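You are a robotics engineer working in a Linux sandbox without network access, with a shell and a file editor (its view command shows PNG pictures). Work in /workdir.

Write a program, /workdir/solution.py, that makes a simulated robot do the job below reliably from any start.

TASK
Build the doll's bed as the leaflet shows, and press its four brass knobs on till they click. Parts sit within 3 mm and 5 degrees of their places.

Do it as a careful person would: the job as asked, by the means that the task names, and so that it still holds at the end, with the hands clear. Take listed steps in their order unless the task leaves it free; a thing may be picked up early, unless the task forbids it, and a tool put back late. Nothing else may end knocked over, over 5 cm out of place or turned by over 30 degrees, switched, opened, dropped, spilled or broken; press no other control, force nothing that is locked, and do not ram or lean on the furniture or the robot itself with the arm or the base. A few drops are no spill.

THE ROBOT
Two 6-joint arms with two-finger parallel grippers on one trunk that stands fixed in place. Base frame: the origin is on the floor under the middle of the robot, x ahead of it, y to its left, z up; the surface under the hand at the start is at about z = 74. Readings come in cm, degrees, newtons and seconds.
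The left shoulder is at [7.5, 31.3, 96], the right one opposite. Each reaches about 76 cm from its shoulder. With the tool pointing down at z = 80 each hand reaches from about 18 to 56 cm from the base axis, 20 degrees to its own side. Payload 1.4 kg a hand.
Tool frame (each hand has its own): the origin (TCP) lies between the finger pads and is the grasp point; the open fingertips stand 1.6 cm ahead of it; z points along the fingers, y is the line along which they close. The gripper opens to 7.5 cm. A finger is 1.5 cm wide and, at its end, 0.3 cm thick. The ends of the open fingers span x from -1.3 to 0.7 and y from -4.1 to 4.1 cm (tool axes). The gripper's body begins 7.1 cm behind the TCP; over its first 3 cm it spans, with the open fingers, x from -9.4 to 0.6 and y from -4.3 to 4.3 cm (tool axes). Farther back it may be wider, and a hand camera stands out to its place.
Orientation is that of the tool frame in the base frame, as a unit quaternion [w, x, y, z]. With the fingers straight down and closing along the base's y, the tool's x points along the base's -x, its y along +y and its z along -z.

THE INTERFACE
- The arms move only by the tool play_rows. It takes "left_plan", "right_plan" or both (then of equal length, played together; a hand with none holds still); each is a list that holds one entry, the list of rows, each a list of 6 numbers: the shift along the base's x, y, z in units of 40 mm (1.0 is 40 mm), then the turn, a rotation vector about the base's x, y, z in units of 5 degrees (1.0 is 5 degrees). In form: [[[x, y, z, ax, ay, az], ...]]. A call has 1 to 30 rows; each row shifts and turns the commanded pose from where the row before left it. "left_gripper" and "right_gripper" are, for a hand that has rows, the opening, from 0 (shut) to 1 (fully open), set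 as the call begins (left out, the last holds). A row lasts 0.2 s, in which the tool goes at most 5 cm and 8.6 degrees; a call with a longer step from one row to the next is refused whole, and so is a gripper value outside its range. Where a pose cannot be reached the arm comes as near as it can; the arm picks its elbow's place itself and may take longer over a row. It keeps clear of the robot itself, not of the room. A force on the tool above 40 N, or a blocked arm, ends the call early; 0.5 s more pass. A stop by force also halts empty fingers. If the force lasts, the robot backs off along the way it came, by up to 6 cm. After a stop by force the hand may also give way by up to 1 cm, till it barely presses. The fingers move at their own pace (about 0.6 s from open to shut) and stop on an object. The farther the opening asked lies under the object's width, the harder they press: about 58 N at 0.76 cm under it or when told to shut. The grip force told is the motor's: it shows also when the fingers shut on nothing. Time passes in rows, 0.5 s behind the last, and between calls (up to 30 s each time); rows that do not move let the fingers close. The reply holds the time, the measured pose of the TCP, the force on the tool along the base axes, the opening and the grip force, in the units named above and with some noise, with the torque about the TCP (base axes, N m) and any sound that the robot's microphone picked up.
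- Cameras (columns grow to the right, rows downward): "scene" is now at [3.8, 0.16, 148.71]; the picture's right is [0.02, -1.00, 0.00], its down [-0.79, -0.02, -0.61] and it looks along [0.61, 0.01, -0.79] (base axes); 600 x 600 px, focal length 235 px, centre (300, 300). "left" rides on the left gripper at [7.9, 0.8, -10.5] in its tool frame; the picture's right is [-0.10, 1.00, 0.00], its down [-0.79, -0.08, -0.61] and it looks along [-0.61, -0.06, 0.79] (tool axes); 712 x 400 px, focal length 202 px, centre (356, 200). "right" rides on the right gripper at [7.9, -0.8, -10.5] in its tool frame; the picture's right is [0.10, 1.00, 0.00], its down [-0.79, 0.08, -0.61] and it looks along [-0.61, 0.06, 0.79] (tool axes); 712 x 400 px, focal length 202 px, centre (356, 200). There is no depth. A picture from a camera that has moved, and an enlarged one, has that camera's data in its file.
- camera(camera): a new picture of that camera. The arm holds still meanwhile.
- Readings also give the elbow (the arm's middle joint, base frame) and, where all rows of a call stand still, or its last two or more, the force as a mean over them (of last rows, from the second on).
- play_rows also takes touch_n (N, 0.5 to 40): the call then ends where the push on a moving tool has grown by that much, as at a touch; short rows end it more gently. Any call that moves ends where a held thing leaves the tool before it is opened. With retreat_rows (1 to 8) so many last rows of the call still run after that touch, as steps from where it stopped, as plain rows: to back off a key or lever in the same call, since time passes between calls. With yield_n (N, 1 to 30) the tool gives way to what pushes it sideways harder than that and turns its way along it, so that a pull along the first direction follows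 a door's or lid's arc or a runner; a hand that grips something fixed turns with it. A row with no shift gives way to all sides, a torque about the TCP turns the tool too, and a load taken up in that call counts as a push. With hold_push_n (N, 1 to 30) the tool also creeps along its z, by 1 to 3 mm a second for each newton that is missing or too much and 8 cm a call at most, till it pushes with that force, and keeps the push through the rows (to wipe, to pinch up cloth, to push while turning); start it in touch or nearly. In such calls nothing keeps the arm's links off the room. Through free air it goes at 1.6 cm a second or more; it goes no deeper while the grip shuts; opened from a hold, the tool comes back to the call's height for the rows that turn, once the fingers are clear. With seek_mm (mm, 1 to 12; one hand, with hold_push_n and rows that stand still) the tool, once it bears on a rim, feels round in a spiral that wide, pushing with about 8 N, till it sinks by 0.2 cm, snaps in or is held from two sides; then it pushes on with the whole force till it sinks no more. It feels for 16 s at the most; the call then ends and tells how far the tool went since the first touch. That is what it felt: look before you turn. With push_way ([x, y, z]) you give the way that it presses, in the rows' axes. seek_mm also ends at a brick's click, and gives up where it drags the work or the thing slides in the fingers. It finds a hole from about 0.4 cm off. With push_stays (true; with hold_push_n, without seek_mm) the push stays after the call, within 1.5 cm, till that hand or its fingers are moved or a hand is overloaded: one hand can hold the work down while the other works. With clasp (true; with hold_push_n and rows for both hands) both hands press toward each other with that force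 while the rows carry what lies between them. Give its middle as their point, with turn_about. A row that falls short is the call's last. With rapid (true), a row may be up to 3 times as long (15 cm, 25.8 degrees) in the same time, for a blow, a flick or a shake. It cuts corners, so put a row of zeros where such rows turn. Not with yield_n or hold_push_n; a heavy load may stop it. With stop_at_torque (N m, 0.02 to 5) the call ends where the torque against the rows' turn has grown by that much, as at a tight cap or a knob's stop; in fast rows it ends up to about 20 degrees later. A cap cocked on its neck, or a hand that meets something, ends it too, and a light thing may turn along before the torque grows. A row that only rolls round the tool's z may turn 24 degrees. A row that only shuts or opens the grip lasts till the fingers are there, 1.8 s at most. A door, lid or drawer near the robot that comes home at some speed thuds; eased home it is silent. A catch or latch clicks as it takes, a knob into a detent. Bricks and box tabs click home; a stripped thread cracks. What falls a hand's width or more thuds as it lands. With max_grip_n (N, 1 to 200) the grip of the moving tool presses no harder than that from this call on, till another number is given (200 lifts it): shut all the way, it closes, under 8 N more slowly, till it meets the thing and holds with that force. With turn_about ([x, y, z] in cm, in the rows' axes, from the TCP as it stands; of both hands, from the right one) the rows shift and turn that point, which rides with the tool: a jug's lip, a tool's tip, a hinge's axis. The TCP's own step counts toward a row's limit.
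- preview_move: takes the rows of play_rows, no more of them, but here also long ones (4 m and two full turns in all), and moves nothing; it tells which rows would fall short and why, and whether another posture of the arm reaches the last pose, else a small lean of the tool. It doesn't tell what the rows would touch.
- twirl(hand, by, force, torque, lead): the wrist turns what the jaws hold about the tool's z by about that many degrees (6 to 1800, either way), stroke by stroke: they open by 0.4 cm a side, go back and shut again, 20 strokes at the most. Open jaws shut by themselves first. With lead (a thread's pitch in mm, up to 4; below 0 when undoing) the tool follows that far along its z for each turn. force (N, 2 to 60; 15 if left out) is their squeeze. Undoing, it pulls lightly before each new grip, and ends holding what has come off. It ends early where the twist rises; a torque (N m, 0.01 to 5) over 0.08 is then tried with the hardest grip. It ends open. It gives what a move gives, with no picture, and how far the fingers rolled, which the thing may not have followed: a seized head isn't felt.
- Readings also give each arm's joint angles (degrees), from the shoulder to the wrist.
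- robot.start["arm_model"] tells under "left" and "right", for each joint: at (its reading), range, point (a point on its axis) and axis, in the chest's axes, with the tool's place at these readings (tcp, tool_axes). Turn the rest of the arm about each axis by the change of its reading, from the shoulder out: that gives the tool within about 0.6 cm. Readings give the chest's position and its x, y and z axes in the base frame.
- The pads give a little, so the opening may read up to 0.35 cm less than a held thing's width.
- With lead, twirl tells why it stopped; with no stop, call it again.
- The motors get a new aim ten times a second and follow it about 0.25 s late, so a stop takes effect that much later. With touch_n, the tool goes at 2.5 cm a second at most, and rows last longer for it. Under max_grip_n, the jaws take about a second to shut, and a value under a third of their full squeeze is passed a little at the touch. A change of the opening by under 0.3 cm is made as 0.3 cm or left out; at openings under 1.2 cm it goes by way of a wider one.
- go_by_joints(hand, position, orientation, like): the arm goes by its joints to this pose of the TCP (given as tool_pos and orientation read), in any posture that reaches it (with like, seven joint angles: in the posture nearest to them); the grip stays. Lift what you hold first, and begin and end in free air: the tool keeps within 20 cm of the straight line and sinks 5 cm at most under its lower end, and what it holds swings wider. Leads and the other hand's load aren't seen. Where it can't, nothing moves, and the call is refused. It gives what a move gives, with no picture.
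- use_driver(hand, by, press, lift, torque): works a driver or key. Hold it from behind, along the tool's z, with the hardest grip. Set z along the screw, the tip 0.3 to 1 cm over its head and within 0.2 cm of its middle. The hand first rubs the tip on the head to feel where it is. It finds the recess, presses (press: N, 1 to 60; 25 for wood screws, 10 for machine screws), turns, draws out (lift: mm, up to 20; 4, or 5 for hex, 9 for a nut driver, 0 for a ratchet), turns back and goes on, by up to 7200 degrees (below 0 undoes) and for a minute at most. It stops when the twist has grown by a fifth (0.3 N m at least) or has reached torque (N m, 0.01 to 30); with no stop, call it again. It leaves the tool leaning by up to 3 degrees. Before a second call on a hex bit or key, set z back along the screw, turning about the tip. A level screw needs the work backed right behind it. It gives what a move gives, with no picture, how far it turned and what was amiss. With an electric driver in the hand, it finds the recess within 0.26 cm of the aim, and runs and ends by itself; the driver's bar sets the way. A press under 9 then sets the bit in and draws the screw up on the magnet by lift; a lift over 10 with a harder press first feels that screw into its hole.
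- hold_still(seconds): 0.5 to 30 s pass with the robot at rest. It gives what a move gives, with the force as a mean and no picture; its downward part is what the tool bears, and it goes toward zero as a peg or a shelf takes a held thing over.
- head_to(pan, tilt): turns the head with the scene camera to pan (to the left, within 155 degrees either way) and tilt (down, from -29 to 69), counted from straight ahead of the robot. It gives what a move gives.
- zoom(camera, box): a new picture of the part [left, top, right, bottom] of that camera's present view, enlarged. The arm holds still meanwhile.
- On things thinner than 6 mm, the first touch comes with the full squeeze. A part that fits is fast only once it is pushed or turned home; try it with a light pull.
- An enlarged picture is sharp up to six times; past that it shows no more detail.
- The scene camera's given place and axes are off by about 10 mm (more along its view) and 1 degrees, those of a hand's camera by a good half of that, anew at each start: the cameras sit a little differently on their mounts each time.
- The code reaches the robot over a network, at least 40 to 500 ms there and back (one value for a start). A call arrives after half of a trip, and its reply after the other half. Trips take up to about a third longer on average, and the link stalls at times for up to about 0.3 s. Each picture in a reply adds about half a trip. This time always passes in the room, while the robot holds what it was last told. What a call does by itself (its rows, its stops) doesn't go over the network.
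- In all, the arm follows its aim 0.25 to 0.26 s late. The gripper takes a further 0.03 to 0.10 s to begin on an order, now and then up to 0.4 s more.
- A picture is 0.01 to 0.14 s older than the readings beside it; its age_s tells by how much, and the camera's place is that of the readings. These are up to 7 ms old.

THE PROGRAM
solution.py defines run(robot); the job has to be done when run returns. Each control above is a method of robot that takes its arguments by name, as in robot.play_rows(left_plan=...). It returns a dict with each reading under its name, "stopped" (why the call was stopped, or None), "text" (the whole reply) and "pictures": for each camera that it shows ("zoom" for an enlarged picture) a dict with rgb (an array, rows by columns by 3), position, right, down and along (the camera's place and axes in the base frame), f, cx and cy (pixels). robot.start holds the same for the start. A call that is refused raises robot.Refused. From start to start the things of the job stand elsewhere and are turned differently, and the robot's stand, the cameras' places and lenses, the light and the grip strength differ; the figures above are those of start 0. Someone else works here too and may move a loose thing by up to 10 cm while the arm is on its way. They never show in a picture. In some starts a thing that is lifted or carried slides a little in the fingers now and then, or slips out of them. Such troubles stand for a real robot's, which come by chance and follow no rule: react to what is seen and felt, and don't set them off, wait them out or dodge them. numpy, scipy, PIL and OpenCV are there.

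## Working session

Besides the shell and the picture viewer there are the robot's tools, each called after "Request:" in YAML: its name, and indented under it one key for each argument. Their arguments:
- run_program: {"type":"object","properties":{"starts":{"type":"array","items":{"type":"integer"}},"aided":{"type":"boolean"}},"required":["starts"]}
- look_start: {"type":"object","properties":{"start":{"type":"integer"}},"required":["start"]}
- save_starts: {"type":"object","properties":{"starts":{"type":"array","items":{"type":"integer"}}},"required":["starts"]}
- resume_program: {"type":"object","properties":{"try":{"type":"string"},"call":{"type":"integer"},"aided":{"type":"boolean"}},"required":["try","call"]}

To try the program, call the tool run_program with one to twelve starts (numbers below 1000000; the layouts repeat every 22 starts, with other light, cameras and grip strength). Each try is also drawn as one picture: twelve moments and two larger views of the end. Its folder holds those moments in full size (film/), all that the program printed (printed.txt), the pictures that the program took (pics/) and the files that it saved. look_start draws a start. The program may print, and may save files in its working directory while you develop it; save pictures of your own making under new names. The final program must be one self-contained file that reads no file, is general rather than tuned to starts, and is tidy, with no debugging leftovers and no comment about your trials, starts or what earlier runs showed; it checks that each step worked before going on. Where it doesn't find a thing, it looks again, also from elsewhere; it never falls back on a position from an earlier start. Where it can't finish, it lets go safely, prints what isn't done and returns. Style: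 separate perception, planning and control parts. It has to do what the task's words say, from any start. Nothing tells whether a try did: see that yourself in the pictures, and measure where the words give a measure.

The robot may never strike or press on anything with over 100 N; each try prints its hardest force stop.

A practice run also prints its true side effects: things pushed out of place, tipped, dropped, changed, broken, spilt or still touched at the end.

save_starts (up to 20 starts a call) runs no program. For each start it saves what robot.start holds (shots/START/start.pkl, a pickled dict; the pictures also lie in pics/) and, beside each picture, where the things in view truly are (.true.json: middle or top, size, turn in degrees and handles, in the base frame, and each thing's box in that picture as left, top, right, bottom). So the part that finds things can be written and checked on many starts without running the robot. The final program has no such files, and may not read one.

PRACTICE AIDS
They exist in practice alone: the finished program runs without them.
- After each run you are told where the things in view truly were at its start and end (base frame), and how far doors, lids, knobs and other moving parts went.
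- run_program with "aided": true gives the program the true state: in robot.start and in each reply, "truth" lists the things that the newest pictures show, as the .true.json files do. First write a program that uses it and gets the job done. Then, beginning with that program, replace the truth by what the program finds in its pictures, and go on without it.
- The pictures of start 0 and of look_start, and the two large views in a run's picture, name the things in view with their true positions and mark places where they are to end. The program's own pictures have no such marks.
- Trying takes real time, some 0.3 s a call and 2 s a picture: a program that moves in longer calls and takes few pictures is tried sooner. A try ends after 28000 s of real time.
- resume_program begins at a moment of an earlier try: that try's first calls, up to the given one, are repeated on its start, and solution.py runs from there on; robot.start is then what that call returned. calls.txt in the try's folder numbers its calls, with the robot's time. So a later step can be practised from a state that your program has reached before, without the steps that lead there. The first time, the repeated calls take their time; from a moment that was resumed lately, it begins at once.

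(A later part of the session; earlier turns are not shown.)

```bash
cd /workdir && wc -l src/*.py && cat src/a_geometry.py src/b_models.py
```

```text
   253 src/a_geometry.py
   111 src/b_models.py
   212 src/b_robot.py
   315 src/c_fit.py
   264 src/d_find.py
   235 src/e_world.py
   153 src/f_grasps.py
   360 src/g_plan.py
   128 src/h_drive.py
   290 src/i_hand.py
   129 src/j_job.py
  2450 total
"""Builds the doll's bed: two ends, two rails, five slats, two heart panels, four knobs.

Lengths are in cm and angles in degrees unless a name says otherwise.
Sections: geometry, models, perception, planning, control, the job.
"""
import itertools

import cv2
import numpy as np
from scipy import ndimage, sparse
from scipy.spatial import ConvexHull
from scipy.spatial.transform import Rotation

cv2.setNumThreads(1)

# ======================================================================================
# Geometry
# ======================================================================================

EX, EY, EZ = np.eye(3)


def unit(v):
    v = np.asarray(v, float)
    return v / np.maximum(np.linalg.norm(v, axis=-1, keepdims=True), 1e-12)


def norm(v):
    return float(np.linalg.norm(v))


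def cross(a, b):
    return a[..., [1, 2, 0]] * b[..., [2, 0, 1]] - a[..., [2, 0, 1]] * b[..., [1, 2, 0]]


def rot(axis, degrees):
    """Rotation matrix about a unit axis."""
    x, y, z = axis
    c, s = np.cos(np.radians(degrees)), np.sin(np.radians(degrees))
    k = 1 - c
    return np.array([[c + x * x * k, x * y * k - z * s, x * z * k + y * s],
                     [y * x * k + z * s, c + y * y * k, y * z * k - x * s],
                     [z * x * k - y * s, z * y * k + x * s, c + z * z * k]])


def rot_vec(radians):
    return rot(unit(radians), np.degrees(norm(radians)))


def turn_of(matrix):
    """Rotation vector (radians) of a rotation matrix."""
    return Rotation.from_matrix(matrix).as_rotvec()


def first(pair):
    return pair[0]


def wrap(degrees, period=360.0):
    return (degrees + period / 2) % period - period / 2


class Pose:
    """A rigid transform; `a @ b` chains two, calling one maps points."""

    def __init__(self, p=(0, 0, 0), R=None):
        self.p = np.array(p, float)
        self.R = np.eye(3) if R is None else np.array(R, float)

    def __matmul__(self, other):
        return Pose(self.p + self.R @ other.p, self.R @ other.R)

    def __call__(self, points):
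        return np.asarray(points, float) @ self.R.T + self.p

    @property
    def inv(self):
        return Pose(-self.R.T @ self.p, self.R.T)

    @property
    def yaw(self):
        return float(np.degrees(np.arctan2(self.R[1, 0], self.R[0, 0])))

    @property
    def tilt(self):
        return float(np.degrees(np.arccos(np.clip(self.R[2, 2], -1, 1))))

    def shifted(self, shift):
        return Pose(self.p + shift, self.R)

    def turned(self, R, about):
        return Pose(about + R @ (self.p - about), R @ self.R)

    def twist_to(self, other):
        """Shift and turn (radians) that lead to another pose."""
        return np.r_[other.p - self.p, turn_of(other.R @ self.R.T)]

    def gap_to(self, other):
        """Distance and angle to another pose."""
        twist = self.twist_to(other)
        return norm(twist[:3]), float(np.degrees(norm(twist[3:])))

    def toward(self, other, share):
        R = rot_vec(share * turn_of(other.R @ self.R.T)) @ self.R
        return Pose(self.p + share * (other.p - self.p), R)


def flat_pose(x, y, z, yaw):
    return Pose((x, y, z), rot(EZ, yaw))


def box(x0, x1, y0, y1, z0, z1):
    return np.array(list(itertools.product((x0, x1), (y0, y1), (z0, z1))), float)


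def prism(outline, axis, low, high):
    """Corners of a convex outline drawn out along one axis."""
    outline = np.array(outline, float)
    return np.vstack([np.insert(outline, axis, level, axis=1) for level in (low, high)])


def lathe(profile, sides=24):
    """Corners of a convex (radius, height) profile turned about z."""
    angle = np.arange(sides) * 2 * np.pi / sides
    return np.array([(r * np.cos(a), r * np.sin(a), z) for r, z in profile for a in angle])


def mirrored(pieces, axis=0):
    sign = np.where(np.arange(3) == axis, -1, 1)
    return list(pieces) + [piece * sign for piece in pieces]


class Solid:
    """A union of convex pieces, with points along those edges that a camera can see.

    `lines` are edges drawn on its faces, `bulk` a few boxes that enclose it, and `veil` is
    the margin within which it counts as hiding what lies behind it.
    """

    def __init__(self, pieces, lines=(), bulk=None, spacing=0.08, sharp=30.0, veil=0.0):
        self.pieces, self.veil = pieces, veil
        self.corners = np.vstack(pieces)
        self.low, self.high = self.corners.min(0), self.corners.max(0)
        self.centre = (self.low + self.high) / 2
        self.radius = norm(self.high - self.low) / 2
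        self.bulk = np.array([(b.min(0), b.max(0)) for b in bulk or [self.corners]])
        self.balls = np.vstack([self._fill(low, high) for low, high in self.bulk])
        hulls = [ConvexHull(piece) for piece in pieces]
        planes = [np.unique(hull.equations.round(6) + 0.0, axis=0) for hull in hulls]
        self.planes = np.vstack(planes)
        self.first_plane = np.cumsum([0] + [len(p) for p in planes[:-1]])
        rows = [row for hull in hulls for row in self._hull_edges(hull, spacing)]
        edges = self._creases(np.vstack(rows))
        drawn = [self._sample(np.array(a), np.array(b), np.array(n), np.array(n), spacing)
                 for a, b, n in lines]
        edges = np.vstack([edges] + drawn)
        self.points, self.tangents, self.normals_a, self.normals_b = np.split(edges, 4, axis=1)
        bend = np.sum(self.normals_a * self.normals_b, 1)
        self.sharp = (bend < np.cos(np.radians(sharp))) | (bend > 0.99999)
        foot = self.points - np.sum(self.points * self.tangents, 1)[:, None] * self.tangents
        lines = np.c_[foot + 0.0013, np.abs(self.tangents)].round(2)
        self.lines = np.unique(lines, axis=0, return_inverse=True)[1].ravel()

    @staticmethod
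    def _fill(low, high):
        """Balls (x, y, z, radius) that roughly fill a box."""
        radius = max((high - low).min() / 2, 0.6, (high - low).max() / 30)
        counts = np.maximum(np.round((high - low) / (2 * radius)), 1).astype(int)
        steps = [low[a] + (np.arange(counts[a]) + 0.5) / counts[a] * (high - low)[a] for a in range(3)]
        return np.array([(*point, radius) for point in itertools.product(*steps)])

    @staticmethod
    def _sample(a, b, normal_a, normal_b, spacing):
        count = max(1, int(round(norm(b - a) / spacing)))
        points = a + (np.arange(count)[:, None] + 0.5) / count * (b - a)
        return np.c_[points, np.tile(np.r_[unit(b - a), normal_a, normal_b], (count, 1))]

    def _hull_edges(self, hull, spacing):
        normals = hull.equations[:, :3]
        for i, neighbours in enumerate(hull.neighbors):
            for k, j in enumerate(neighbours):
                if j > i and normals[i] @ normals[j] < 0.9995:
                    a, b = hull.points[np.delete(hull.simplices[i], k)]
                    yield self._sample(a, b, normals[i], normals[j], spacing)

    def _creases(self, edges):
        """Drops the seams between pieces; inner corners count as lines on a face."""
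        points, tangents, first, second = np.split(edges, 4, axis=1)
        angle = (np.arange(24) + 0.37) * np.pi / 12
        ring = (np.cos(angle)[:, None, None] * first
                + np.sin(angle)[:, None, None] * cross(tangents, first))
        inside = np.array([self.depth(points + 0.02 * way) > 0 for way in ring])
        own = (np.sum(ring * first, 2) < 0) & (np.sum(ring * second, 2) < 0)
        filled = inside.sum(0)
        alone = filled == own.sum(0)
        keep = alone | ((np.abs(filled - 12) > 1) & (filled < 22))
        outward = unit(np.sum(ring * ~inside[..., None], 0))
        edges = np.c_[points, tangents, np.where(alone[:, None], first, outward),
                      np.where(alone[:, None], second, outward)]
        return edges[keep]

    def depth(self, points):
        """How deep points lie in the solid; below zero outside."""
        height = points @ self.planes[:, :3].T + self.planes[:, 3]
        return -np.maximum.reduceat(height, self.first_plane, axis=1).min(1)

    def hides(self, points, eye, grow=-0.015):
        """Whether the solid, grown by a margin, lies between the eye and each point."""
        rays = eye - points
        offset = self.centre - points
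        share = np.clip(np.sum(offset * rays, 1) / np.sum(rays * rays, 1), 0, 1)
        near = np.linalg.norm(offset - share[:, None] * rays, axis=1) < self.radius + abs(grow)
        hidden = np.zeros(len(points), bool)
        if near.any():
            height = points[near] @ self.planes[:, :3].T + self.planes[:, 3] - grow
            slope = rays[near] @ self.planes[:, :3].T
            slope = np.where(np.abs(slope) < 1e-9, 1e-9, slope)
            meets = -height / slope
            enter = np.maximum.reduceat(np.where(slope < 0, meets, 0), self.first_plane, axis=1)
            leave = np.minimum.reduceat(np.where(slope > 0, meets, 1), self.first_plane, axis=1)
            hidden[near] = (np.maximum(enter, 0) < np.minimum(leave, 1)).any(1)
        return hidden


class Frame:
    """A pose that may ride on another frame; a frame with a solid is a body."""

    def __init__(self, local, parent=None, solid=None):
        self.local, self.parent, self.solid = local, parent, solid

    @property
    def pose(self):
        return self.local if self.parent is None else self.parent.pose @ self.local

    def place(self, pose, parent=None):
        self.parent = parent
        self.local = pose if parent is None else parent.pose.inv @ pose

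    def rides_on(self, frame):
        return self is frame or (self.parent is not None and self.parent.rides_on(frame))


def box_gaps(points, bodies):
    """Distance from each point to the nearest of the boxes that enclose these bodies."""
    flat = np.reshape(points, (-1, 3)).astype(np.float32)
    gaps = np.full(len(flat), 50.0, np.float32)
    for body in bodies:
        pose = body.pose
        local = (flat - pose.p.astype(np.float32)) @ pose.R.astype(np.float32)
        for low, high in body.solid.bulk.astype(np.float32):
            outside = np.maximum(np.maximum(low - local, local - high), 0)
            np.minimum(gaps, np.einsum("na,na->n", outside, outside) ** 0.5, out=gaps)
    return gaps.reshape(np.shape(points)[:-1])


# ======================================================================================
# Models of the parts (x along a part, z up, origin under its middle) and of the bed
# ======================================================================================

BOARD_HALF, BOARD_THICK, BOARD_RIM = np.array([18.0, 44.0]), 0.9, 0.4
END_SPACING, RAIL_X, RAIL_Z = 27.0, 5.8, 4.3
BAR_BOTTOM, NOTCH_FLOOR, BAR_TOP, PANEL_Z = 3.3, 5.8, 7.3, 7.5
SLAT_PITCH, SLAT_Z = 4.8, 6.1
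PEG_X, PEG_HEIGHT, KNOB_MIDDLE = 8.55, 0.7, 1.7
KNOB_BULK = np.array([0, 0, -0.3])
HOLDER_FLOOR = 0.6
POST_TOP = {"tall": 16.6, "short": 12.6}
PANELS = {"tall panel": (8.9, 11.1, 4.0), "short panel": (4.9, 6.1, 1.5)}  # shoulder, top, heart's tip


def ring(radius, z, normal, sides=16):
    points = lathe([(radius, z)], sides)
    return [(points[k - 1], points[k], normal) for k in range(sides)]


def end_solid(top):
    notch_in, notch_out = RAIL_X - 0.68, RAIL_X + 0.68
    half = [box(8.0, 9.6, -1.1, 1.1, 1.0, top),
            box(7.4, 8.0, 0.37, 1.1, 1.0, top),
            box(7.4, 8.0, -1.1, -0.37, 1.0, top),
            box(7.4, 8.0, -0.37, 0.37, 1.0, PANEL_Z),
            prism([(-2.6, 0), (2.6, 0), (2.6, 0.45), (1.1, 1), (-1.1, 1), (-2.6, 0.45)], 0, 7.4, 9.6),
            prism([(notch_out, NOTCH_FLOOR), (7.4, NOTCH_FLOOR), (7.4, BAR_TOP), (notch_out + 0.15, BAR_TOP),
                   (notch_out, BAR_TOP - 0.15)], 1, -0.6, 0.6),
            lathe([(0.3, top), (0.3, top + 0.55), (0.19, top + PEG_HEIGHT)], 16) + (PEG_X, 0, 0)]
    side = [(notch_in, NOTCH_FLOOR), (notch_in, BAR_TOP - 0.15), (notch_in - 0.15, BAR_TOP)]
    bar = [box(-7.4, 7.4, -0.6, 0.6, BAR_BOTTOM, NOTCH_FLOOR),
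           prism(side + [(-x, z) for x, z in side], 1, -0.6, 0.6)]
    bulk = mirrored([box(7.4, 9.6, -1.1, 1.1, 0, top), half[4], half[6]])
    return Solid(mirrored(half) + bar, bulk=bulk + [box(-7.4, 7.4, -0.6, 0.6, BAR_BOTTOM, BAR_TOP)])


def rail_solid():
    def tooth(x0, x1, bevel):
        return prism([(x0, 2.4), (x1, 2.4), (x1, 2.85), (x1 - bevel, 3), (x0 + 0.15, 3), (x0, 2.85)],
                     1, -0.6, 0.6)

    half = [box(14.18, 15.2, -0.6, 0.6, 0, 1.5), tooth(1.07, SLAT_PITCH - 1.07, 0.15),
            tooth(SLAT_PITCH + 1.07, 2 * SLAT_PITCH - 1.07, 0.15), tooth(2 * SLAT_PITCH + 1.07, 15.2, 0)]
    return Solid(mirrored(half) + [box(-12.82, 12.82, -0.6, 0.6, 0, 1.5),
                                   box(-15.2, 15.2, -0.6, 0.6, 1.5, 2.4)])


def slat_solid():
    boss = [(-4.92, 0), (4.92, 0), (5.12, 0.3), (5.12, 0.6), (-5.12, 0.6), (-5.12, 0.3)]
    return Solid([box(-7, 7, -1, 1, 0.6, 1.5), prism(boss, 1, -1, 1)])


def panel_solid(shoulder, top, heart_tip):
    arch = [(6.6 * np.cos(a), shoulder + (top - shoulder) * np.sin(a))
            for a in np.linspace(0, np.pi, 17)]
    plate = [(-7.7, 0), (7.7, 0), (7.9, 0.25), (7.9, shoulder), (-7.9, shoulder), (-7.9, 0.25)]
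    lobe = [(0, 0)] + [(0.72 + 0.85 * np.cos(a), 2.13 + 0.85 * np.sin(a))
                       for a in np.radians(np.linspace(-41, 148, 9))]
    heart = [((sx * a[0], 0.302 * sy, heart_tip + a[1]), (sx * b[0], 0.302 * sy, heart_tip + b[1]),
              (0, sy, 0)) for a, b in zip(lobe, lobe[1:]) for sx in (-1, 1) for sy in (-1, 1)]
    pieces = [prism(plate, 1, -0.3, 0.3), prism(arch, 1, -0.3, 0.3)]
    return Solid(pieces, heart, bulk=pieces)


def knob_solid():
    """The knob has its origin in the middle of the ball and its hole toward -z."""
    base = [(0.9, 0), (0.9, 0.45), (0.7, 0.75)]
    ball = [(0.7, 0.75), (1.1, 1.35), (1.1, 2.1), (0.7, 2.68), (0.35, 2.8)]
    return Solid([lathe(profile, 32) - (0, 0, KNOB_MIDDLE) for profile in (base, ball)],
                 ring(0.33, -KNOB_MIDDLE, -EZ) + ring(0.705, 2.685 - KNOB_MIDDLE, EZ), sharp=60)


def board_solid():
    """The board has its origin in the middle of the felt."""
    (x, y), (a, b) = BOARD_HALF, BOARD_HALF - BOARD_RIM
    felt = [(-a, -b, 0), (a, -b, 0), (a, b, 0), (-a, b, 0)]
    return Solid([box(-x, x, -y, y, -BOARD_THICK, 0)],
                 [(felt[k - 1], felt[k], (0, 0, 1)) for k in range(4)], spacing=0.25)


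def holder_solid():
    return Solid(mirrored([box(-5, 5, 2.9, 4.5, 0.6, 2.8)], 1)
                 + [box(-5, 5, -2.1, 2.1, 0.6, 2.8), box(-5, 5, -4.5, 4.5, 0, 0.6)])


SOLIDS = {"tall end": end_solid(POST_TOP["tall"]), "short end": end_solid(POST_TOP["short"]),
          "rail": rail_solid(), "slat": slat_solid(), "knob": knob_solid(),
          **{kind: panel_solid(*heights) for kind, heights in PANELS.items()},
          "holder": holder_solid(), "board": board_solid(),
          "felt": Solid([prism(box(-1, 1, -1, 1, 0, 0)[::2, :2] * (BOARD_HALF - BOARD_RIM), 2, -0.05, 0)],
                        spacing=0.25)}

COUNTS = {"tall end": 1, "short end": 1, "tall panel": 1, "short panel": 1, "slat": 5, "rail": 2, "knob": 4}

# The ways in which a part can lie, as turns about its own x axis, the usual one first.
ROLLS = {"end": (0, 90), "panel": (0, 90), "slat": (0, 90, -90, 180), "rail": (0, 90, -90, 180),
         "knob": (90, 0, 162), "holder": (0,)}


def family(kind):
    return kind.split()[-1]


def resting(kind, R, x, y, floor):
    """The pose in which a part with these axes rests on a floor, its middle over (x, y)."""
    solid = SOLIDS[kind]
    middle = R @ solid.centre
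    return Pose((x - middle[0], y - middle[1], floor - (solid.corners @ R[2]).min()), R)
```

```bash
cd /workdir && cat src/b_robot.py src/c_fit.py
```

```text
# ======================================================================================
# Models of the robot (the gripper in its tool frame)
# ======================================================================================

FULL_OPENING, TIP_Z = 7.5, 1.6

# Cuts through a finger: z, front x, back x, and inner and outer y from its gripping face.
FINGER_CUTS = np.array([(TIP_Z, 0.6, -0.5, 0, 0.26), (0, 0.66, -1.96, 0, 0.5),
                        (-1, 0.66, -2.84, 0.07, 0.71), (-3, 0.72, -4.64, 0.2, 1.43),
                        (-4.2, 0.75, -6.8, 0.26, 1.9), (-5, 0.78, -9.6, 0.3, 2.2)])


def finger_solid(side):
    cuts = [box(back, front, side * inner, side * outer, z, z)
            for z, front, back, inner, outer in FINGER_CUTS]
    pieces = [np.vstack(pair) for pair in zip(cuts, cuts[1:])]
    return Solid(pieces, bulk=pieces, sharp=100, veil=0.12)


def screen(*boxes):
    pieces = [box(*limits) for limits in boxes]
    return Solid(pieces, bulk=pieces, spacing=50, veil=0.2)


FINGER_SOLIDS = {side: finger_solid(side) for side in (1, -1)}
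FINGER_FEET = {side: screen((-9.8, 0.8, -2 * side, 2.2 * side, -6.8, -5)) for side in (1, -1)}
PALM = screen((-10, 0.6, -4.9, 4.9, -9.3, -5.6), (-7.5, -1.3, -3.1, 3.1, -20, -9))
CAMERA_MOUNT = screen((-2, 8, -2, 2, -12.6, -11), (6.5, 12, -3.3, 3.3, -15, -9.5))
LINK_SCREENS = {1: screen((-6.5, 6.5, -6.5, 6.5, 0, 32)),
                2: screen((-10.5, -1.5, -4.5, 4.5, -3, 28)),
                3: screen((-4, 4, -4, 4, -3, 4), (-11.5, -3.5, -3.4, 3.4, 3, 11))}


def beads(start, end, radius, count):
    return np.c_[np.linspace(start, end, count), np.full(count, radius)]


def finger_balls():
    """Balls (x, y, z, radius) that fill the finger on the side of +y."""
    balls = []
    for z in (TIP_Z - 0.14, 1.0, 0.4, -0.4, -1.4, -2.6, -3.8, -5.0):
        _, front, back, _, outer = (np.interp(-z, -FINGER_CUTS[:, 0], c) for c in FINGER_CUTS.T)
        r = outer / 2
        count = int(np.ceil((front - back) / (0.7 + 1.2 * r))) + 1
        balls.append(beads((front - r, r, z), (back + r, r, z), r, count))
    return np.vstack(balls + [beads((-0.4, 1.1, -6.2), (-8.8, 1.1, -6.2), 1.4, 4)])


FINGER_BALLS = finger_balls()
PALM_BALLS = np.vstack([beads((-1.2, y, -7.6), (-8.2, y, -7.6), 2.3, 4) for y in (-3, 0, 3)]
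                       + [beads((-4.4, 0, -11), (-4.4, 0, -17), 3.8, 3),
                          beads((0.5, 0, -11.8), (5.5, 0, -11.8), 1.6, 3),
                          beads((9.3, -0.8, -12.3), (9.3, 0.8, -12.3), 3.0, 2)])
LINK_BALLS = {1: beads((0, 0, 16), (0, 0, 26.4), 7.0, 2), 2: beads((-6, 0, 4), (-6, 0, 24.5), 5.5, 5),
              3: beads((-5, 0, 7.4), (-8.5, 0, 7.4), 4.3, 2)}
TRUNK_BOXES = np.array([[(-15, -42, 0), (17.5, 42, 92)], [(-6, -6, 90), (8, 6, 160)]], float)


def gripper_balls(opening):
    finger = FINGER_BALLS + (0, opening / 2, 0, 0)
    return np.vstack([finger, finger * (1, -1, 1, 1), PALM_BALLS])


def spin(axis, degrees):
    """Rotation matrices about axis 0, 1 or 2 for an array of angles."""
    c, s = np.cos(np.radians(degrees)), np.sin(np.radians(degrees))
    a, b = (axis + 1) % 3, (axis + 2) % 3
    R = np.zeros(np.shape(degrees) + (3, 3))
    R[..., axis, axis], R[..., a, a], R[..., b, b], R[..., a, b], R[..., b, a] = 1, c, c, -s, s
    return R


class Linkage:
    """Kinematics of one arm. Joint angles count from the upright pose, alike for both arms."""

    AXES = (2, 1, 1, 1, 0, 2)
    LINKS = np.array([(2, 0, 0), (0, 0, 26.4), (-6, 0, 24.5), (0, 0, 7.4), (0, 0, 0), (4.4, 0, 16.63)])
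    LISTED = [0, 1, 3, 4, 5, 6]
    UPRIGHT = np.array([0, 0, 0, 0, 90, 0])
    STRAIGHTEST_ELBOW = 22.0

    def __init__(self, model, chest):
        self.base = np.r_[model["point"][0][:2], model["point"][1][2]] + np.round(chest, 1)
        mirror = np.sign(model["axis"][0][2])
        self.signs = np.array([mirror, 1, 1, 1, mirror, mirror])
        ends = (np.array(model["range"])[self.LISTED].T - self.UPRIGHT) * self.signs
        self.low, self.high = ends.min(0), ends.max(0)
        self.low[2] = self.STRAIGHTEST_ELBOW

    def from_reading(self, angles):
        return (np.array(angles)[self.LISTED] - self.UPRIGHT) * self.signs

    def chain(self, q):
        """Places of the six joints and the TCP, and the axes of the six links."""
        q = np.asarray(q, float)
        places, axes, R = [np.broadcast_to(self.base, q.shape[:-1] + (3,))], [], np.eye(3)
        for j in range(6):
            R = R @ spin(self.AXES[j], q[..., j])
            axes.append(R)
            places.append(places[-1] + R @ self.LINKS[j])
        return places, axes

    def pose(self, q):
        places, axes = self.chain(q)
        return Pose(places[-1], axes[-1])

    def jacobian(self, q):
        """Shift (cm) and turn (radians) of the tool for a degree of each joint."""
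        places, axes = self.chain(q)
        ways = np.array([R[:, k] for R, k in zip(axes, self.AXES)])
        return np.radians(np.c_[cross(ways, places[-1] - np.array(places[:-1])), ways].T)

    def solve(self, p, R):
        """Joint angles, elbow up, for one tool pose or many; NaN where it is too far."""
        wrist = p - R @ self.LINKS[5] - self.base
        swing = np.degrees(np.arctan2(wrist[..., 1], wrist[..., 0]))
        R = spin(2, -swing) @ R
        side = -np.arcsin(np.clip(R[..., 1, 2], -1, 1))
        roll = np.arctan2(R[..., 1, 0], R[..., 1, 1])
        pitch = (np.arctan2(R[..., 0, 2], R[..., 2, 2]) + 1) % (2 * np.pi) - 1
        out = np.hypot(wrist[..., 0], wrist[..., 1]) - self.LINKS[0, 0] - self.LINKS[3, 2] * np.sin(pitch)
        up = wrist[..., 2] - self.LINKS[3, 2] * np.cos(pitch)
        upper, fore = norm(self.LINKS[1]), norm(self.LINKS[2])
        cosine = (out ** 2 + up ** 2 - upper ** 2 - fore ** 2) / (2 * upper * fore)
        bend = np.arccos(np.where(np.abs(cosine) <= 1, cosine, np.nan))
        shoulder = np.arctan2(out, up) - np.arctan2(fore * np.sin(bend), upper + fore * np.cos(bend))
        elbow = bend - np.arctan2(self.LINKS[2, 0], self.LINKS[2, 2])
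        rest = np.degrees([shoulder, elbow, pitch - shoulder - elbow, side, roll])
        return np.stack([swing, *rest], -1)

    def room(self, q):
        """Degrees left to the nearest joint limit."""
        return np.nan_to_num(np.minimum(q - self.low, self.high - q), nan=-99).min(-1)


class Calibration:
    """Tracks how far an arm truly stands from its readings, as a Kalman filter.

    The state holds six joint offsets, the sag of four joints under the arm's weight, a shift of
    the base, and six joint errors that hold only near the pose of the last look.
    """

    SPREAD = np.r_[np.full(6, 2.0), np.full(4, 0.8), 1.4, 1.4, 0.4, 0.15, 0.15, 0.15, 0.3, 0.3, 0.3]
    DRIFT = 0.012
    NEAR = 70.0
    LOCAL = slice(13, 19)

    def __init__(self, linkage):
        self.linkage = linkage
        self.x = np.zeros(len(self.SPREAD))
        self.P = np.diag(self.SPREAD ** 2)
        self.looked_at = np.zeros(6)

    def _kept(self, q):
        return np.exp(-np.linalg.norm(q - self.looked_at, axis=-1) / self.NEAR)

    def _levers(self, q):
        places, axes = self.linkage.chain(q)
        weight = (places[4] + places[6]) / 2
        return np.stack([cross(weight - places[j], -EZ + 0 * weight)[..., None, :]
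                         @ axes[j][..., self.linkage.AXES[j], None] / reach
                         for j, reach in ((1, 30), (2, 30), (3, 15), (4, 15))], -1)[..., 0, 0, :]

    def error(self, q):
        """True joint angles less the read ones."""
        error = self.x[:6] + self._kept(q)[..., None] * self.x[self.LOCAL]
        error[..., 1:5] += self.x[6:10] * self._levers(q)
        return error

    @property
    def shift(self):
        return self.x[10:13]

    def chain(self, q):
        places, axes = self.linkage.chain(q + self.error(q))
        return [place + self.shift for place in places], axes

    def pose(self, q):
        places, axes = self.chain(q)
        return Pose(places[-1], axes[-1])

    def solve(self, p, R):
        """The readings at which the tool truly has this pose."""
        true = self.linkage.solve(p - self.shift, R)
        return true - self.error(true - self.error(true))

    def _predict(self, q):
        kept, scale = self._kept(q), np.ones(len(self.x))
        scale[self.LOCAL] = kept
        fresh = np.full(len(self.x), self.DRIFT ** 2 * (1 - kept))
        fresh[self.LOCAL] = self.SPREAD[self.LOCAL] ** 2 * (1 - kept ** 2 + 0.03)
        J = self.linkage.jacobian(q + self.error(q))
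        H = np.c_[J, J[:, 1:5] * self._levers(q), np.eye(6, 3), J]
        return self.x * scale, self.P * np.outer(scale, scale) + np.diag(fresh), H

    def doubt(self, q):
        """Uncertainty of the tool's pose, as a basis for `Fit`."""
        _, P, H = self._predict(q)
        return np.linalg.cholesky(H @ P @ H.T + 1e-12 * np.eye(6))

    def learn(self, q, pose, covariance):
        """Takes in a fitted tool pose; the covariance is in units of `doubt`."""
        doubt, expected = self.doubt(q), self.pose(q)
        x, P, H = self._predict(q)
        gain = P @ np.linalg.solve(doubt, H).T
        self.x, self.looked_at = x, q.copy()
        for _ in range(2):
            self.x = self.x + gain @ np.linalg.solve(doubt, expected.twist_to(pose))
            expected = self.pose(q)
        self.P = P - gain @ (np.eye(6) - covariance) @ gain.T


# ======================================================================================
# Perception: fitting models to the edges in pictures
# ======================================================================================

class View:
    """A picture with the frame of its camera (x right, y down, z along)."""

    BINS = 8
    BLOOM = 0.7  # pixels by which the bright side of an edge grows, for its slope in the log picture

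    def __init__(self, picture, camera):
        self.rgb = np.ascontiguousarray(picture["rgb"])
        self.camera = camera
        self.f = float(picture["f"])
        self.centre = np.array([picture["cx"], picture["cy"]], float) - 0.5
        self.size = np.array(self.rgb.shape[1::-1])
        self.log = np.log(self.rgb.astype(np.float32) + 24)
        self.smooth = cv2.GaussianBlur(self.log, (0, 0), 0.9)
        self._edge_maps, self._blurred = {}, {}

    def project(self, points):
        """Pixels and depths of points."""
        local = self.camera.pose.inv(points)
        depth = local[..., 2]
        return self.centre + self.f * local[..., :2] / np.maximum(depth, 0.1)[..., None], depth

    def shows(self, points, border=2):
        pixels, depth = self.project(points)
        return (depth > 1) & np.all((pixels > border) & (pixels < self.size - 1 - border), -1)

    def rays(self, pixels):
        flat = (np.asarray(pixels, float) - self.centre) / self.f
        return np.concatenate([flat, np.ones_like(flat[..., :1])], -1) @ self.camera.pose.R.T

    def on_level(self, pixels, z):
        rays, eye = self.rays(pixels), self.camera.pose.p
        return eye + rays * ((z - eye[2]) / rays[..., 2:])

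    def blurred(self, sigma):
        if sigma not in self._blurred:
            self._blurred[sigma] = cv2.GaussianBlur(self.log, (0, 0), sigma)
        return self._blurred[sigma]

    def outside(self, bodies):
        """The bodies, less the camera's own housing."""
        return [b for b in bodies if not (b.solid is CAMERA_MOUNT and b.parent is self.camera.parent)]

    def cover(self, bodies):
        """Mask of the pixels that these bodies take up."""
        mask = np.zeros(self.rgb.shape[:2], np.uint8)
        for body in self.outside(bodies):
            for low, high in body.solid.bulk:
                pixels, depth = self.project(body.pose(box(*np.c_[low, high].ravel())))
                if depth.max() > 1:
                    hull = cv2.convexHull(np.clip(pixels, -9000, 9000).astype(np.int32))
                    cv2.fillConvexPoly(mask, hull, 1)
        return mask

    def edge_map(self, shrink):
        """Edge strength for each direction of the normal, in a shrunken picture."""
        if shrink not in self._edge_maps:
            small = cv2.resize(self.smooth, None, fx=1 / shrink, fy=1 / shrink,
                               interpolation=cv2.INTER_AREA)
            gx, gy = (cv2.Sobel(small, cv2.CV_32F, a, 1 - a, scale=1 / 8) for a in (1, 0))
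            total = np.ones((1, 3), np.float32)
            xx, yy, xy = (cv2.transform(a * b, total) for a, b in ((gx, gx), (gy, gy), (gx, gy)))
            power = np.sqrt(xx + yy) + 1e-6
            strength = power / (power + 0.09)
            c, s = (xx - yy) / power ** 2, 2 * xy / power ** 2
            maps = []
            for angle in np.arange(self.BINS) * 2 * np.pi / self.BINS:
                match = np.maximum(c * np.float32(np.cos(angle)) + s * np.float32(np.sin(angle)), 0)
                maps.append(np.pad(cv2.GaussianBlur(strength * match ** 2, (0, 0), 0.8), 1))
            self._edge_maps[shrink] = np.array(maps)
        return self._edge_maps[shrink]

    def edges_across(self, pixels, normals, reach, keep=4):
        """Offsets and strengths of the clearest edges along each normal."""
        step = max(1.0, reach / 14)
        along = np.arange(-np.ceil(reach / step) - 2, np.ceil(reach / step) + 3) * step
        tangents = normals[:, ::-1] * (1, -1)
        image = self.smooth if step < 1.5 else self.blurred(round(step) * 0.6)
        profile = 0
        for side in (-2.0, 0.0, 2.0):
            grid = (pixels + side * tangents)[:, None] + along[:, None] * normals[:, None]
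            profile = profile + cv2.remap(image, grid.astype(np.float32), None, cv2.INTER_LINEAR,
                                          borderMode=cv2.BORDER_REPLICATE) / 3
        rise = (profile[:, 2:] - profile[:, :-2]) / 2
        slope = np.linalg.norm(rise, axis=2)
        before, here, after = slope[:, :-2], slope[:, 1:-1], slope[:, 2:]
        peaks = np.where((here >= before) & (here > after), here, 0)
        fine = 0.5 * (before - after) / np.minimum(before - 2 * here + after, -1e-9)
        best = np.argsort(-peaks, axis=1)[:, :keep]
        bloom = self.BLOOM * rise[:, 1:-1].mean(2)
        offsets = np.take_along_axis(along[2:-2] + step * (np.clip(fine, -1, 1) + bloom), best, 1)
        peaks = np.take_along_axis(peaks, best, 1) ** 2
        return offsets, peaks / (peaks + 0.05 ** 2)


class Outline:
    """Points on the edges of one body that one view shows."""

    def __init__(self, view, body, others, spacing):
        self.view, self.body = view, body
        solid, pose, eye = body.solid, body.pose, view.camera.pose.p
        sight = pose.inv(eye) - solid.points
        face_a, face_b = (np.sum(sight * n, 1) > 0 for n in (solid.normals_a, solid.normals_b))
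        index = np.flatnonzero((face_a ^ face_b) | (solid.sharp & face_a))
        index = index[view.shows(pose(solid.points[index]), 3)]
        self.points, self.tangents, self.lines = (a[index] for a in (solid.points, solid.tangents, solid.lines))
        pixels, normals, length = self.image()
        direction = np.round(np.arctan2(normals[:, 1], normals[:, 0]) / np.pi * 6) % 6
        cell = np.floor(pixels / spacing)
        key = ((cell[:, 0] * 1000 + cell[:, 1]) * 6 + direction) * 64 + self.lines % 64
        index = np.unique(key, return_index=True)[1]
        index = index[length[index] > 0.2]
        for other in others:
            if len(index):
                into = other.pose.inv
                grow = -0.015 if other is body else other.solid.veil
                index = index[~other.solid.hides((into @ pose)(self.points[index]), into(eye), grow)]
        self.points, self.tangents, self.lines = (a[index] for a in (self.points, self.tangents, self.lines))

    def image(self):
        """Pixels, unit normals in the picture, and foreshortening of the edge points."""
        pose = self.body.pose
        pixels, depth = self.view.project(pose(self.points))
        way = self.view.project(pose(self.points + 0.01 * self.tangents))[0] - pixels
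        length = np.linalg.norm(way, axis=1) * depth / (0.01 * self.view.f)
        return pixels, unit(way)[:, ::-1] * (1, -1), length

    def motion(self, free):
        """Pixel motion of each point for a unit step of each unknown."""
        points, camera = self.body.pose(self.points), self.view.camera.pose
        local = camera.inv(points)
        columns = []
        for frame, basis in free.items():
            sign = self.body.rides_on(frame) - self.view.camera.rides_on(frame)
            axes = np.eye(3) if frame.parent is None else frame.parent.pose.R
            shift, turn = (axes @ basis[:3]).T, (axes @ basis[3:]).T
            columns.append(sign * (shift + cross(turn[None], (points - frame.pose.p)[:, None])))
        move = np.concatenate(columns, 1) @ camera.R
        flat = local[:, None, :2] / local[:, None, 2:]
        return (move[..., :2] - flat * move[..., 2:]) * (self.view.f / local[:, 2, None, None])


def freedom(shift, turn):
    """Independent uncertainties of a pose: cm along, and degrees about, its parent's axes."""
    basis = np.diag(np.r_[np.broadcast_to(shift, 3), np.radians(np.broadcast_to(turn, 3))])
    return basis[:, basis.any(0)]


def on_table(shift, turn):
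    return freedom((shift, shift, 0), (0, 0, turn))


class Fit:
    """Moves frames, each within its uncertainty, till the bodies' edges meet the pictures'."""

    POINT_ERROR, LINE_ERROR = 0.6, 0.3  # pixels
    MODEL_ERROR, MISMATCH = 0.02, 0.035

    def __init__(self, views, bodies, free, screens=(), spacing=9):
        self.views, self.bodies, self.free, self.spacing = views, list(bodies), free, spacing
        self.screens = self.bodies + [s for s in screens if s not in self.bodies]
        self.start = {frame: frame.local for frame in free}
        ends = np.cumsum([basis.shape[1] for basis in free.values()])
        self.slots = {f: slice(e - b.shape[1], e) for (f, b), e in zip(free.items(), ends)}
        self.x = np.zeros(ends[-1])
        self.covariance = np.eye(ends[-1])
        self.support = {}

    def set(self, x):
        self.x = x
        for frame, basis in self.free.items():
            twist, start = basis @ x[self.slots[frame]], self.start[frame]
            frame.local = Pose(start.p + twist[:3], rot_vec(twist[3:]) @ start.R)

    def search_for(self, frame, bodies, views=None):
        """Coarse search for one of the frames alone, by some of the bodies."""
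        frame.local = self.start[frame]
        alone = Fit(views or self.views, bodies, {frame: self.free[frame]}, self.screens, self.spacing)
        alone.search(tries=300 * len(alone.x))
        self.x[self.slots[frame]] = alone.x

    def undo(self):
        self.set(np.zeros_like(self.x))

    def outlines(self, spacing):
        centres = np.array([s.pose(s.solid.centre) for s in self.screens])
        radii = np.array([s.solid.radius + s.solid.veil for s in self.screens])
        found = []
        for view in self.views:
            rays = centres - view.camera.pose.p
            away = np.linalg.norm(rays, axis=1)
            spread = np.where(away > radii, np.arcsin(np.minimum(radii / away, 1)), np.pi)
            frame = unit(view.rays([(0, 0), view.size / 2, view.size]))
            field = np.arccos(frame @ frame[1] - 1e-9).max()
            for i, body in enumerate(self.bodies):
                if np.arccos(unit(rays[i]) @ frame[1] * 0.999999) < field + spread[i]:
                    apart = np.arccos(unit(rays) @ unit(rays[i]) * 0.999999)
                    before = (apart < spread + spread[i]) & (away - radii < away[i] + radii[i])
                    others = view.outside(self.screens[k] for k in np.flatnonzero(before))
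                    found.append(Outline(view, body, others, spacing))
        return [outline for outline in found if len(outline.points) > 2]

    def search(self, tries=2500, most=260):
        """Coarse search for the best overlay within the uncertainties; returns its score."""
        random = np.random.default_rng(0)
        outlines = self.outlines(self.spacing)
        if not outlines:
            return 0.0
        sets = []
        for outline in outlines:
            pixels, normals, _ = outline.image()
            pick = random.permutation(len(pixels))[:max(25, most // len(outlines))]
            angle = np.arctan2(normals[pick, 1], normals[pick, 0])
            bins = np.round(angle / np.pi * View.BINS).astype(int) % View.BINS
            sets.append((outline.view, pixels[pick], bins, outline.motion(self.free)[pick]))
        count = sum(len(pixels) for _, pixels, _, _ in sets)
        spread = sum(np.einsum("nka,nla->kl", m, m) for *_, m in sets) / count
        power, axes = np.linalg.eigh(spread)
        reach = np.sqrt(np.maximum(power, 1e-9))
        blur = max(1.5, reach.max() / 3.5)
        steps = (random.normal(size=(tries, len(reach))) * 1.2 * reach / np.hypot(reach, blur)) @ axes.T
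        while True:
            score = -0.004 * np.sum((self.x + steps) ** 2, 1)
            for view, pixels, bins, motion in sets:
                own = np.sqrt(np.mean(np.sum(motion ** 2, (1, 2))) / reach.dot(reach))
                shrink = int(2 ** np.clip(np.round(np.log2(blur * own / 1.3 + 1e-9)), 0, 4))
                maps = view.edge_map(shrink)
                spots = [np.clip((pixels[:, a] + steps @ motion[..., a].T + 0.5) / shrink + 1,
                                 0, maps.shape[2 - a] - 1).astype(np.int32) for a in (0, 1)]
                score = score + maps[bins, spots[1], spots[0]].sum(1) / count
            order = np.argsort(-score)
            if blur <= 1.5:
                self.set(self.x + steps[order[0]])
                return float(score[order[0]])
            wander = np.minimum(1.0 * blur / reach, 0.8)
            blur = max(1.5, blur / 1.6)
            parents = steps[order[(random.random(tries // 2) ** 2 * tries / 25).astype(int)]]
            steps = np.vstack([steps[order[:20]],
                               parents + (random.normal(size=parents.shape) * wander) @ axes.T])

    def _measure(self, outlines, reach):
        """For all edge points: their motion, the edges near them, their lines, and pixels to the cm."""
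        parts, lines = [], 0
        for outline in outlines:
            pixels, normals, _ = outline.image()
            scale = outline.view.f / outline.view.project(outline.body.pose(outline.points))[1]
            own = np.unique(outline.lines, return_inverse=True)[1]
            within = max(reach, 2.5 * np.hypot(0.6, self.MISMATCH * np.median(scale)))
            parts.append((np.einsum("nka,na->nk", outline.motion(self.free), normals),
                          *outline.view.edges_across(pixels, normals, within), own + lines, scale))
            lines += own.max() + 1
        return [np.concatenate(part) for part in zip(*parts)]

    def _solve(self, rows, offsets, like, lines, scale):
        """The least-squares step and its normal matrix; the points of a line share one error."""
        share = like.sum(1) + 1e-9
        rows = np.c_[rows, np.sum(like * offsets, 1) / share]
        weight = share / self.POINT_ERROR ** 2
        common = np.hypot(self.LINE_ERROR, self.MODEL_ERROR * scale)
        by_line = sparse.csr_matrix((weight * common, (lines, np.arange(len(lines)))))
        sums = by_line @ rows
        normal = rows.T @ (rows * weight[:, None]) - sums.T @ (sums / (1 + by_line @ common)[:, None])
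        pull, normal = normal[:-1, -1] - self.x, normal[:-1, :-1] + np.eye(len(self.x))
        return np.linalg.solve(normal, pull), normal

    def refine(self, reaches=(8, 4)):
        """Least squares on the nearest edges; `support` then tells how well each body fits."""
        self.support = {}
        for reach in reaches:
            outlines = self.outlines(self.spacing)
            if not outlines:
                return self
            rows, offsets, strength, lines, scale = self._measure(outlines, reach)
            step, blur = np.zeros_like(self.x), np.hypot(0.6, self.MISMATCH * scale)[:, None]
            for width in np.geomspace(reach / 2, reach / 8, 6):
                miss = offsets - (rows @ step)[:, None]
                like = strength * np.exp(-0.5 * miss ** 2 / (width ** 2 + blur ** 2))
                like /= like.sum(1, keepdims=True) + 0.25
                step, normal = self._solve(rows, offsets, like, lines, scale)
            self.set(self.x + step)
        self.covariance = np.linalg.inv(normal)
        hits = np.split(like.sum(1) / 0.8, np.cumsum([len(o.points) for o in outlines])[:-1])
        for outline, hit in zip(outlines, hits):
            self.support.setdefault(outline.body, []).extend(hit)
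        return self

    def hold(self, frame, doubt):
        """Adds that a frame has stayed within a narrower doubt, unless the pictures tell otherwise."""
        slot = self.slots[frame]
        narrow = np.linalg.pinv(self.free[frame]) @ doubt
        spread = self.covariance[slot, slot] + narrow @ narrow.T
        self.surprise = self.x[slot] @ np.linalg.solve(spread, self.x[slot])
        if self.surprise < 9 + 2 * len(spread):
            gain = np.linalg.solve(spread, self.covariance[slot]).T
            self.set(self.x - gain @ self.x[slot])
            self.covariance = self.covariance - gain @ self.covariance[slot]

    def doubt(self, frame):
        """What is left of a frame's uncertainty."""
        slot = self.slots[frame]
        return self.free[frame] @ np.linalg.cholesky(self.covariance[slot, slot])

    def quality(self, body=None):
        """Share of a body's edge points (or of all) that lie on an edge in the pictures."""
        hits = [h for b, own in self.support.items() if body in (None, b) for h in own]
        return float(np.sum(hits) / (len(hits) + 4))

    def seen(self, body):
        return len(self.support.get(body, ()))
```

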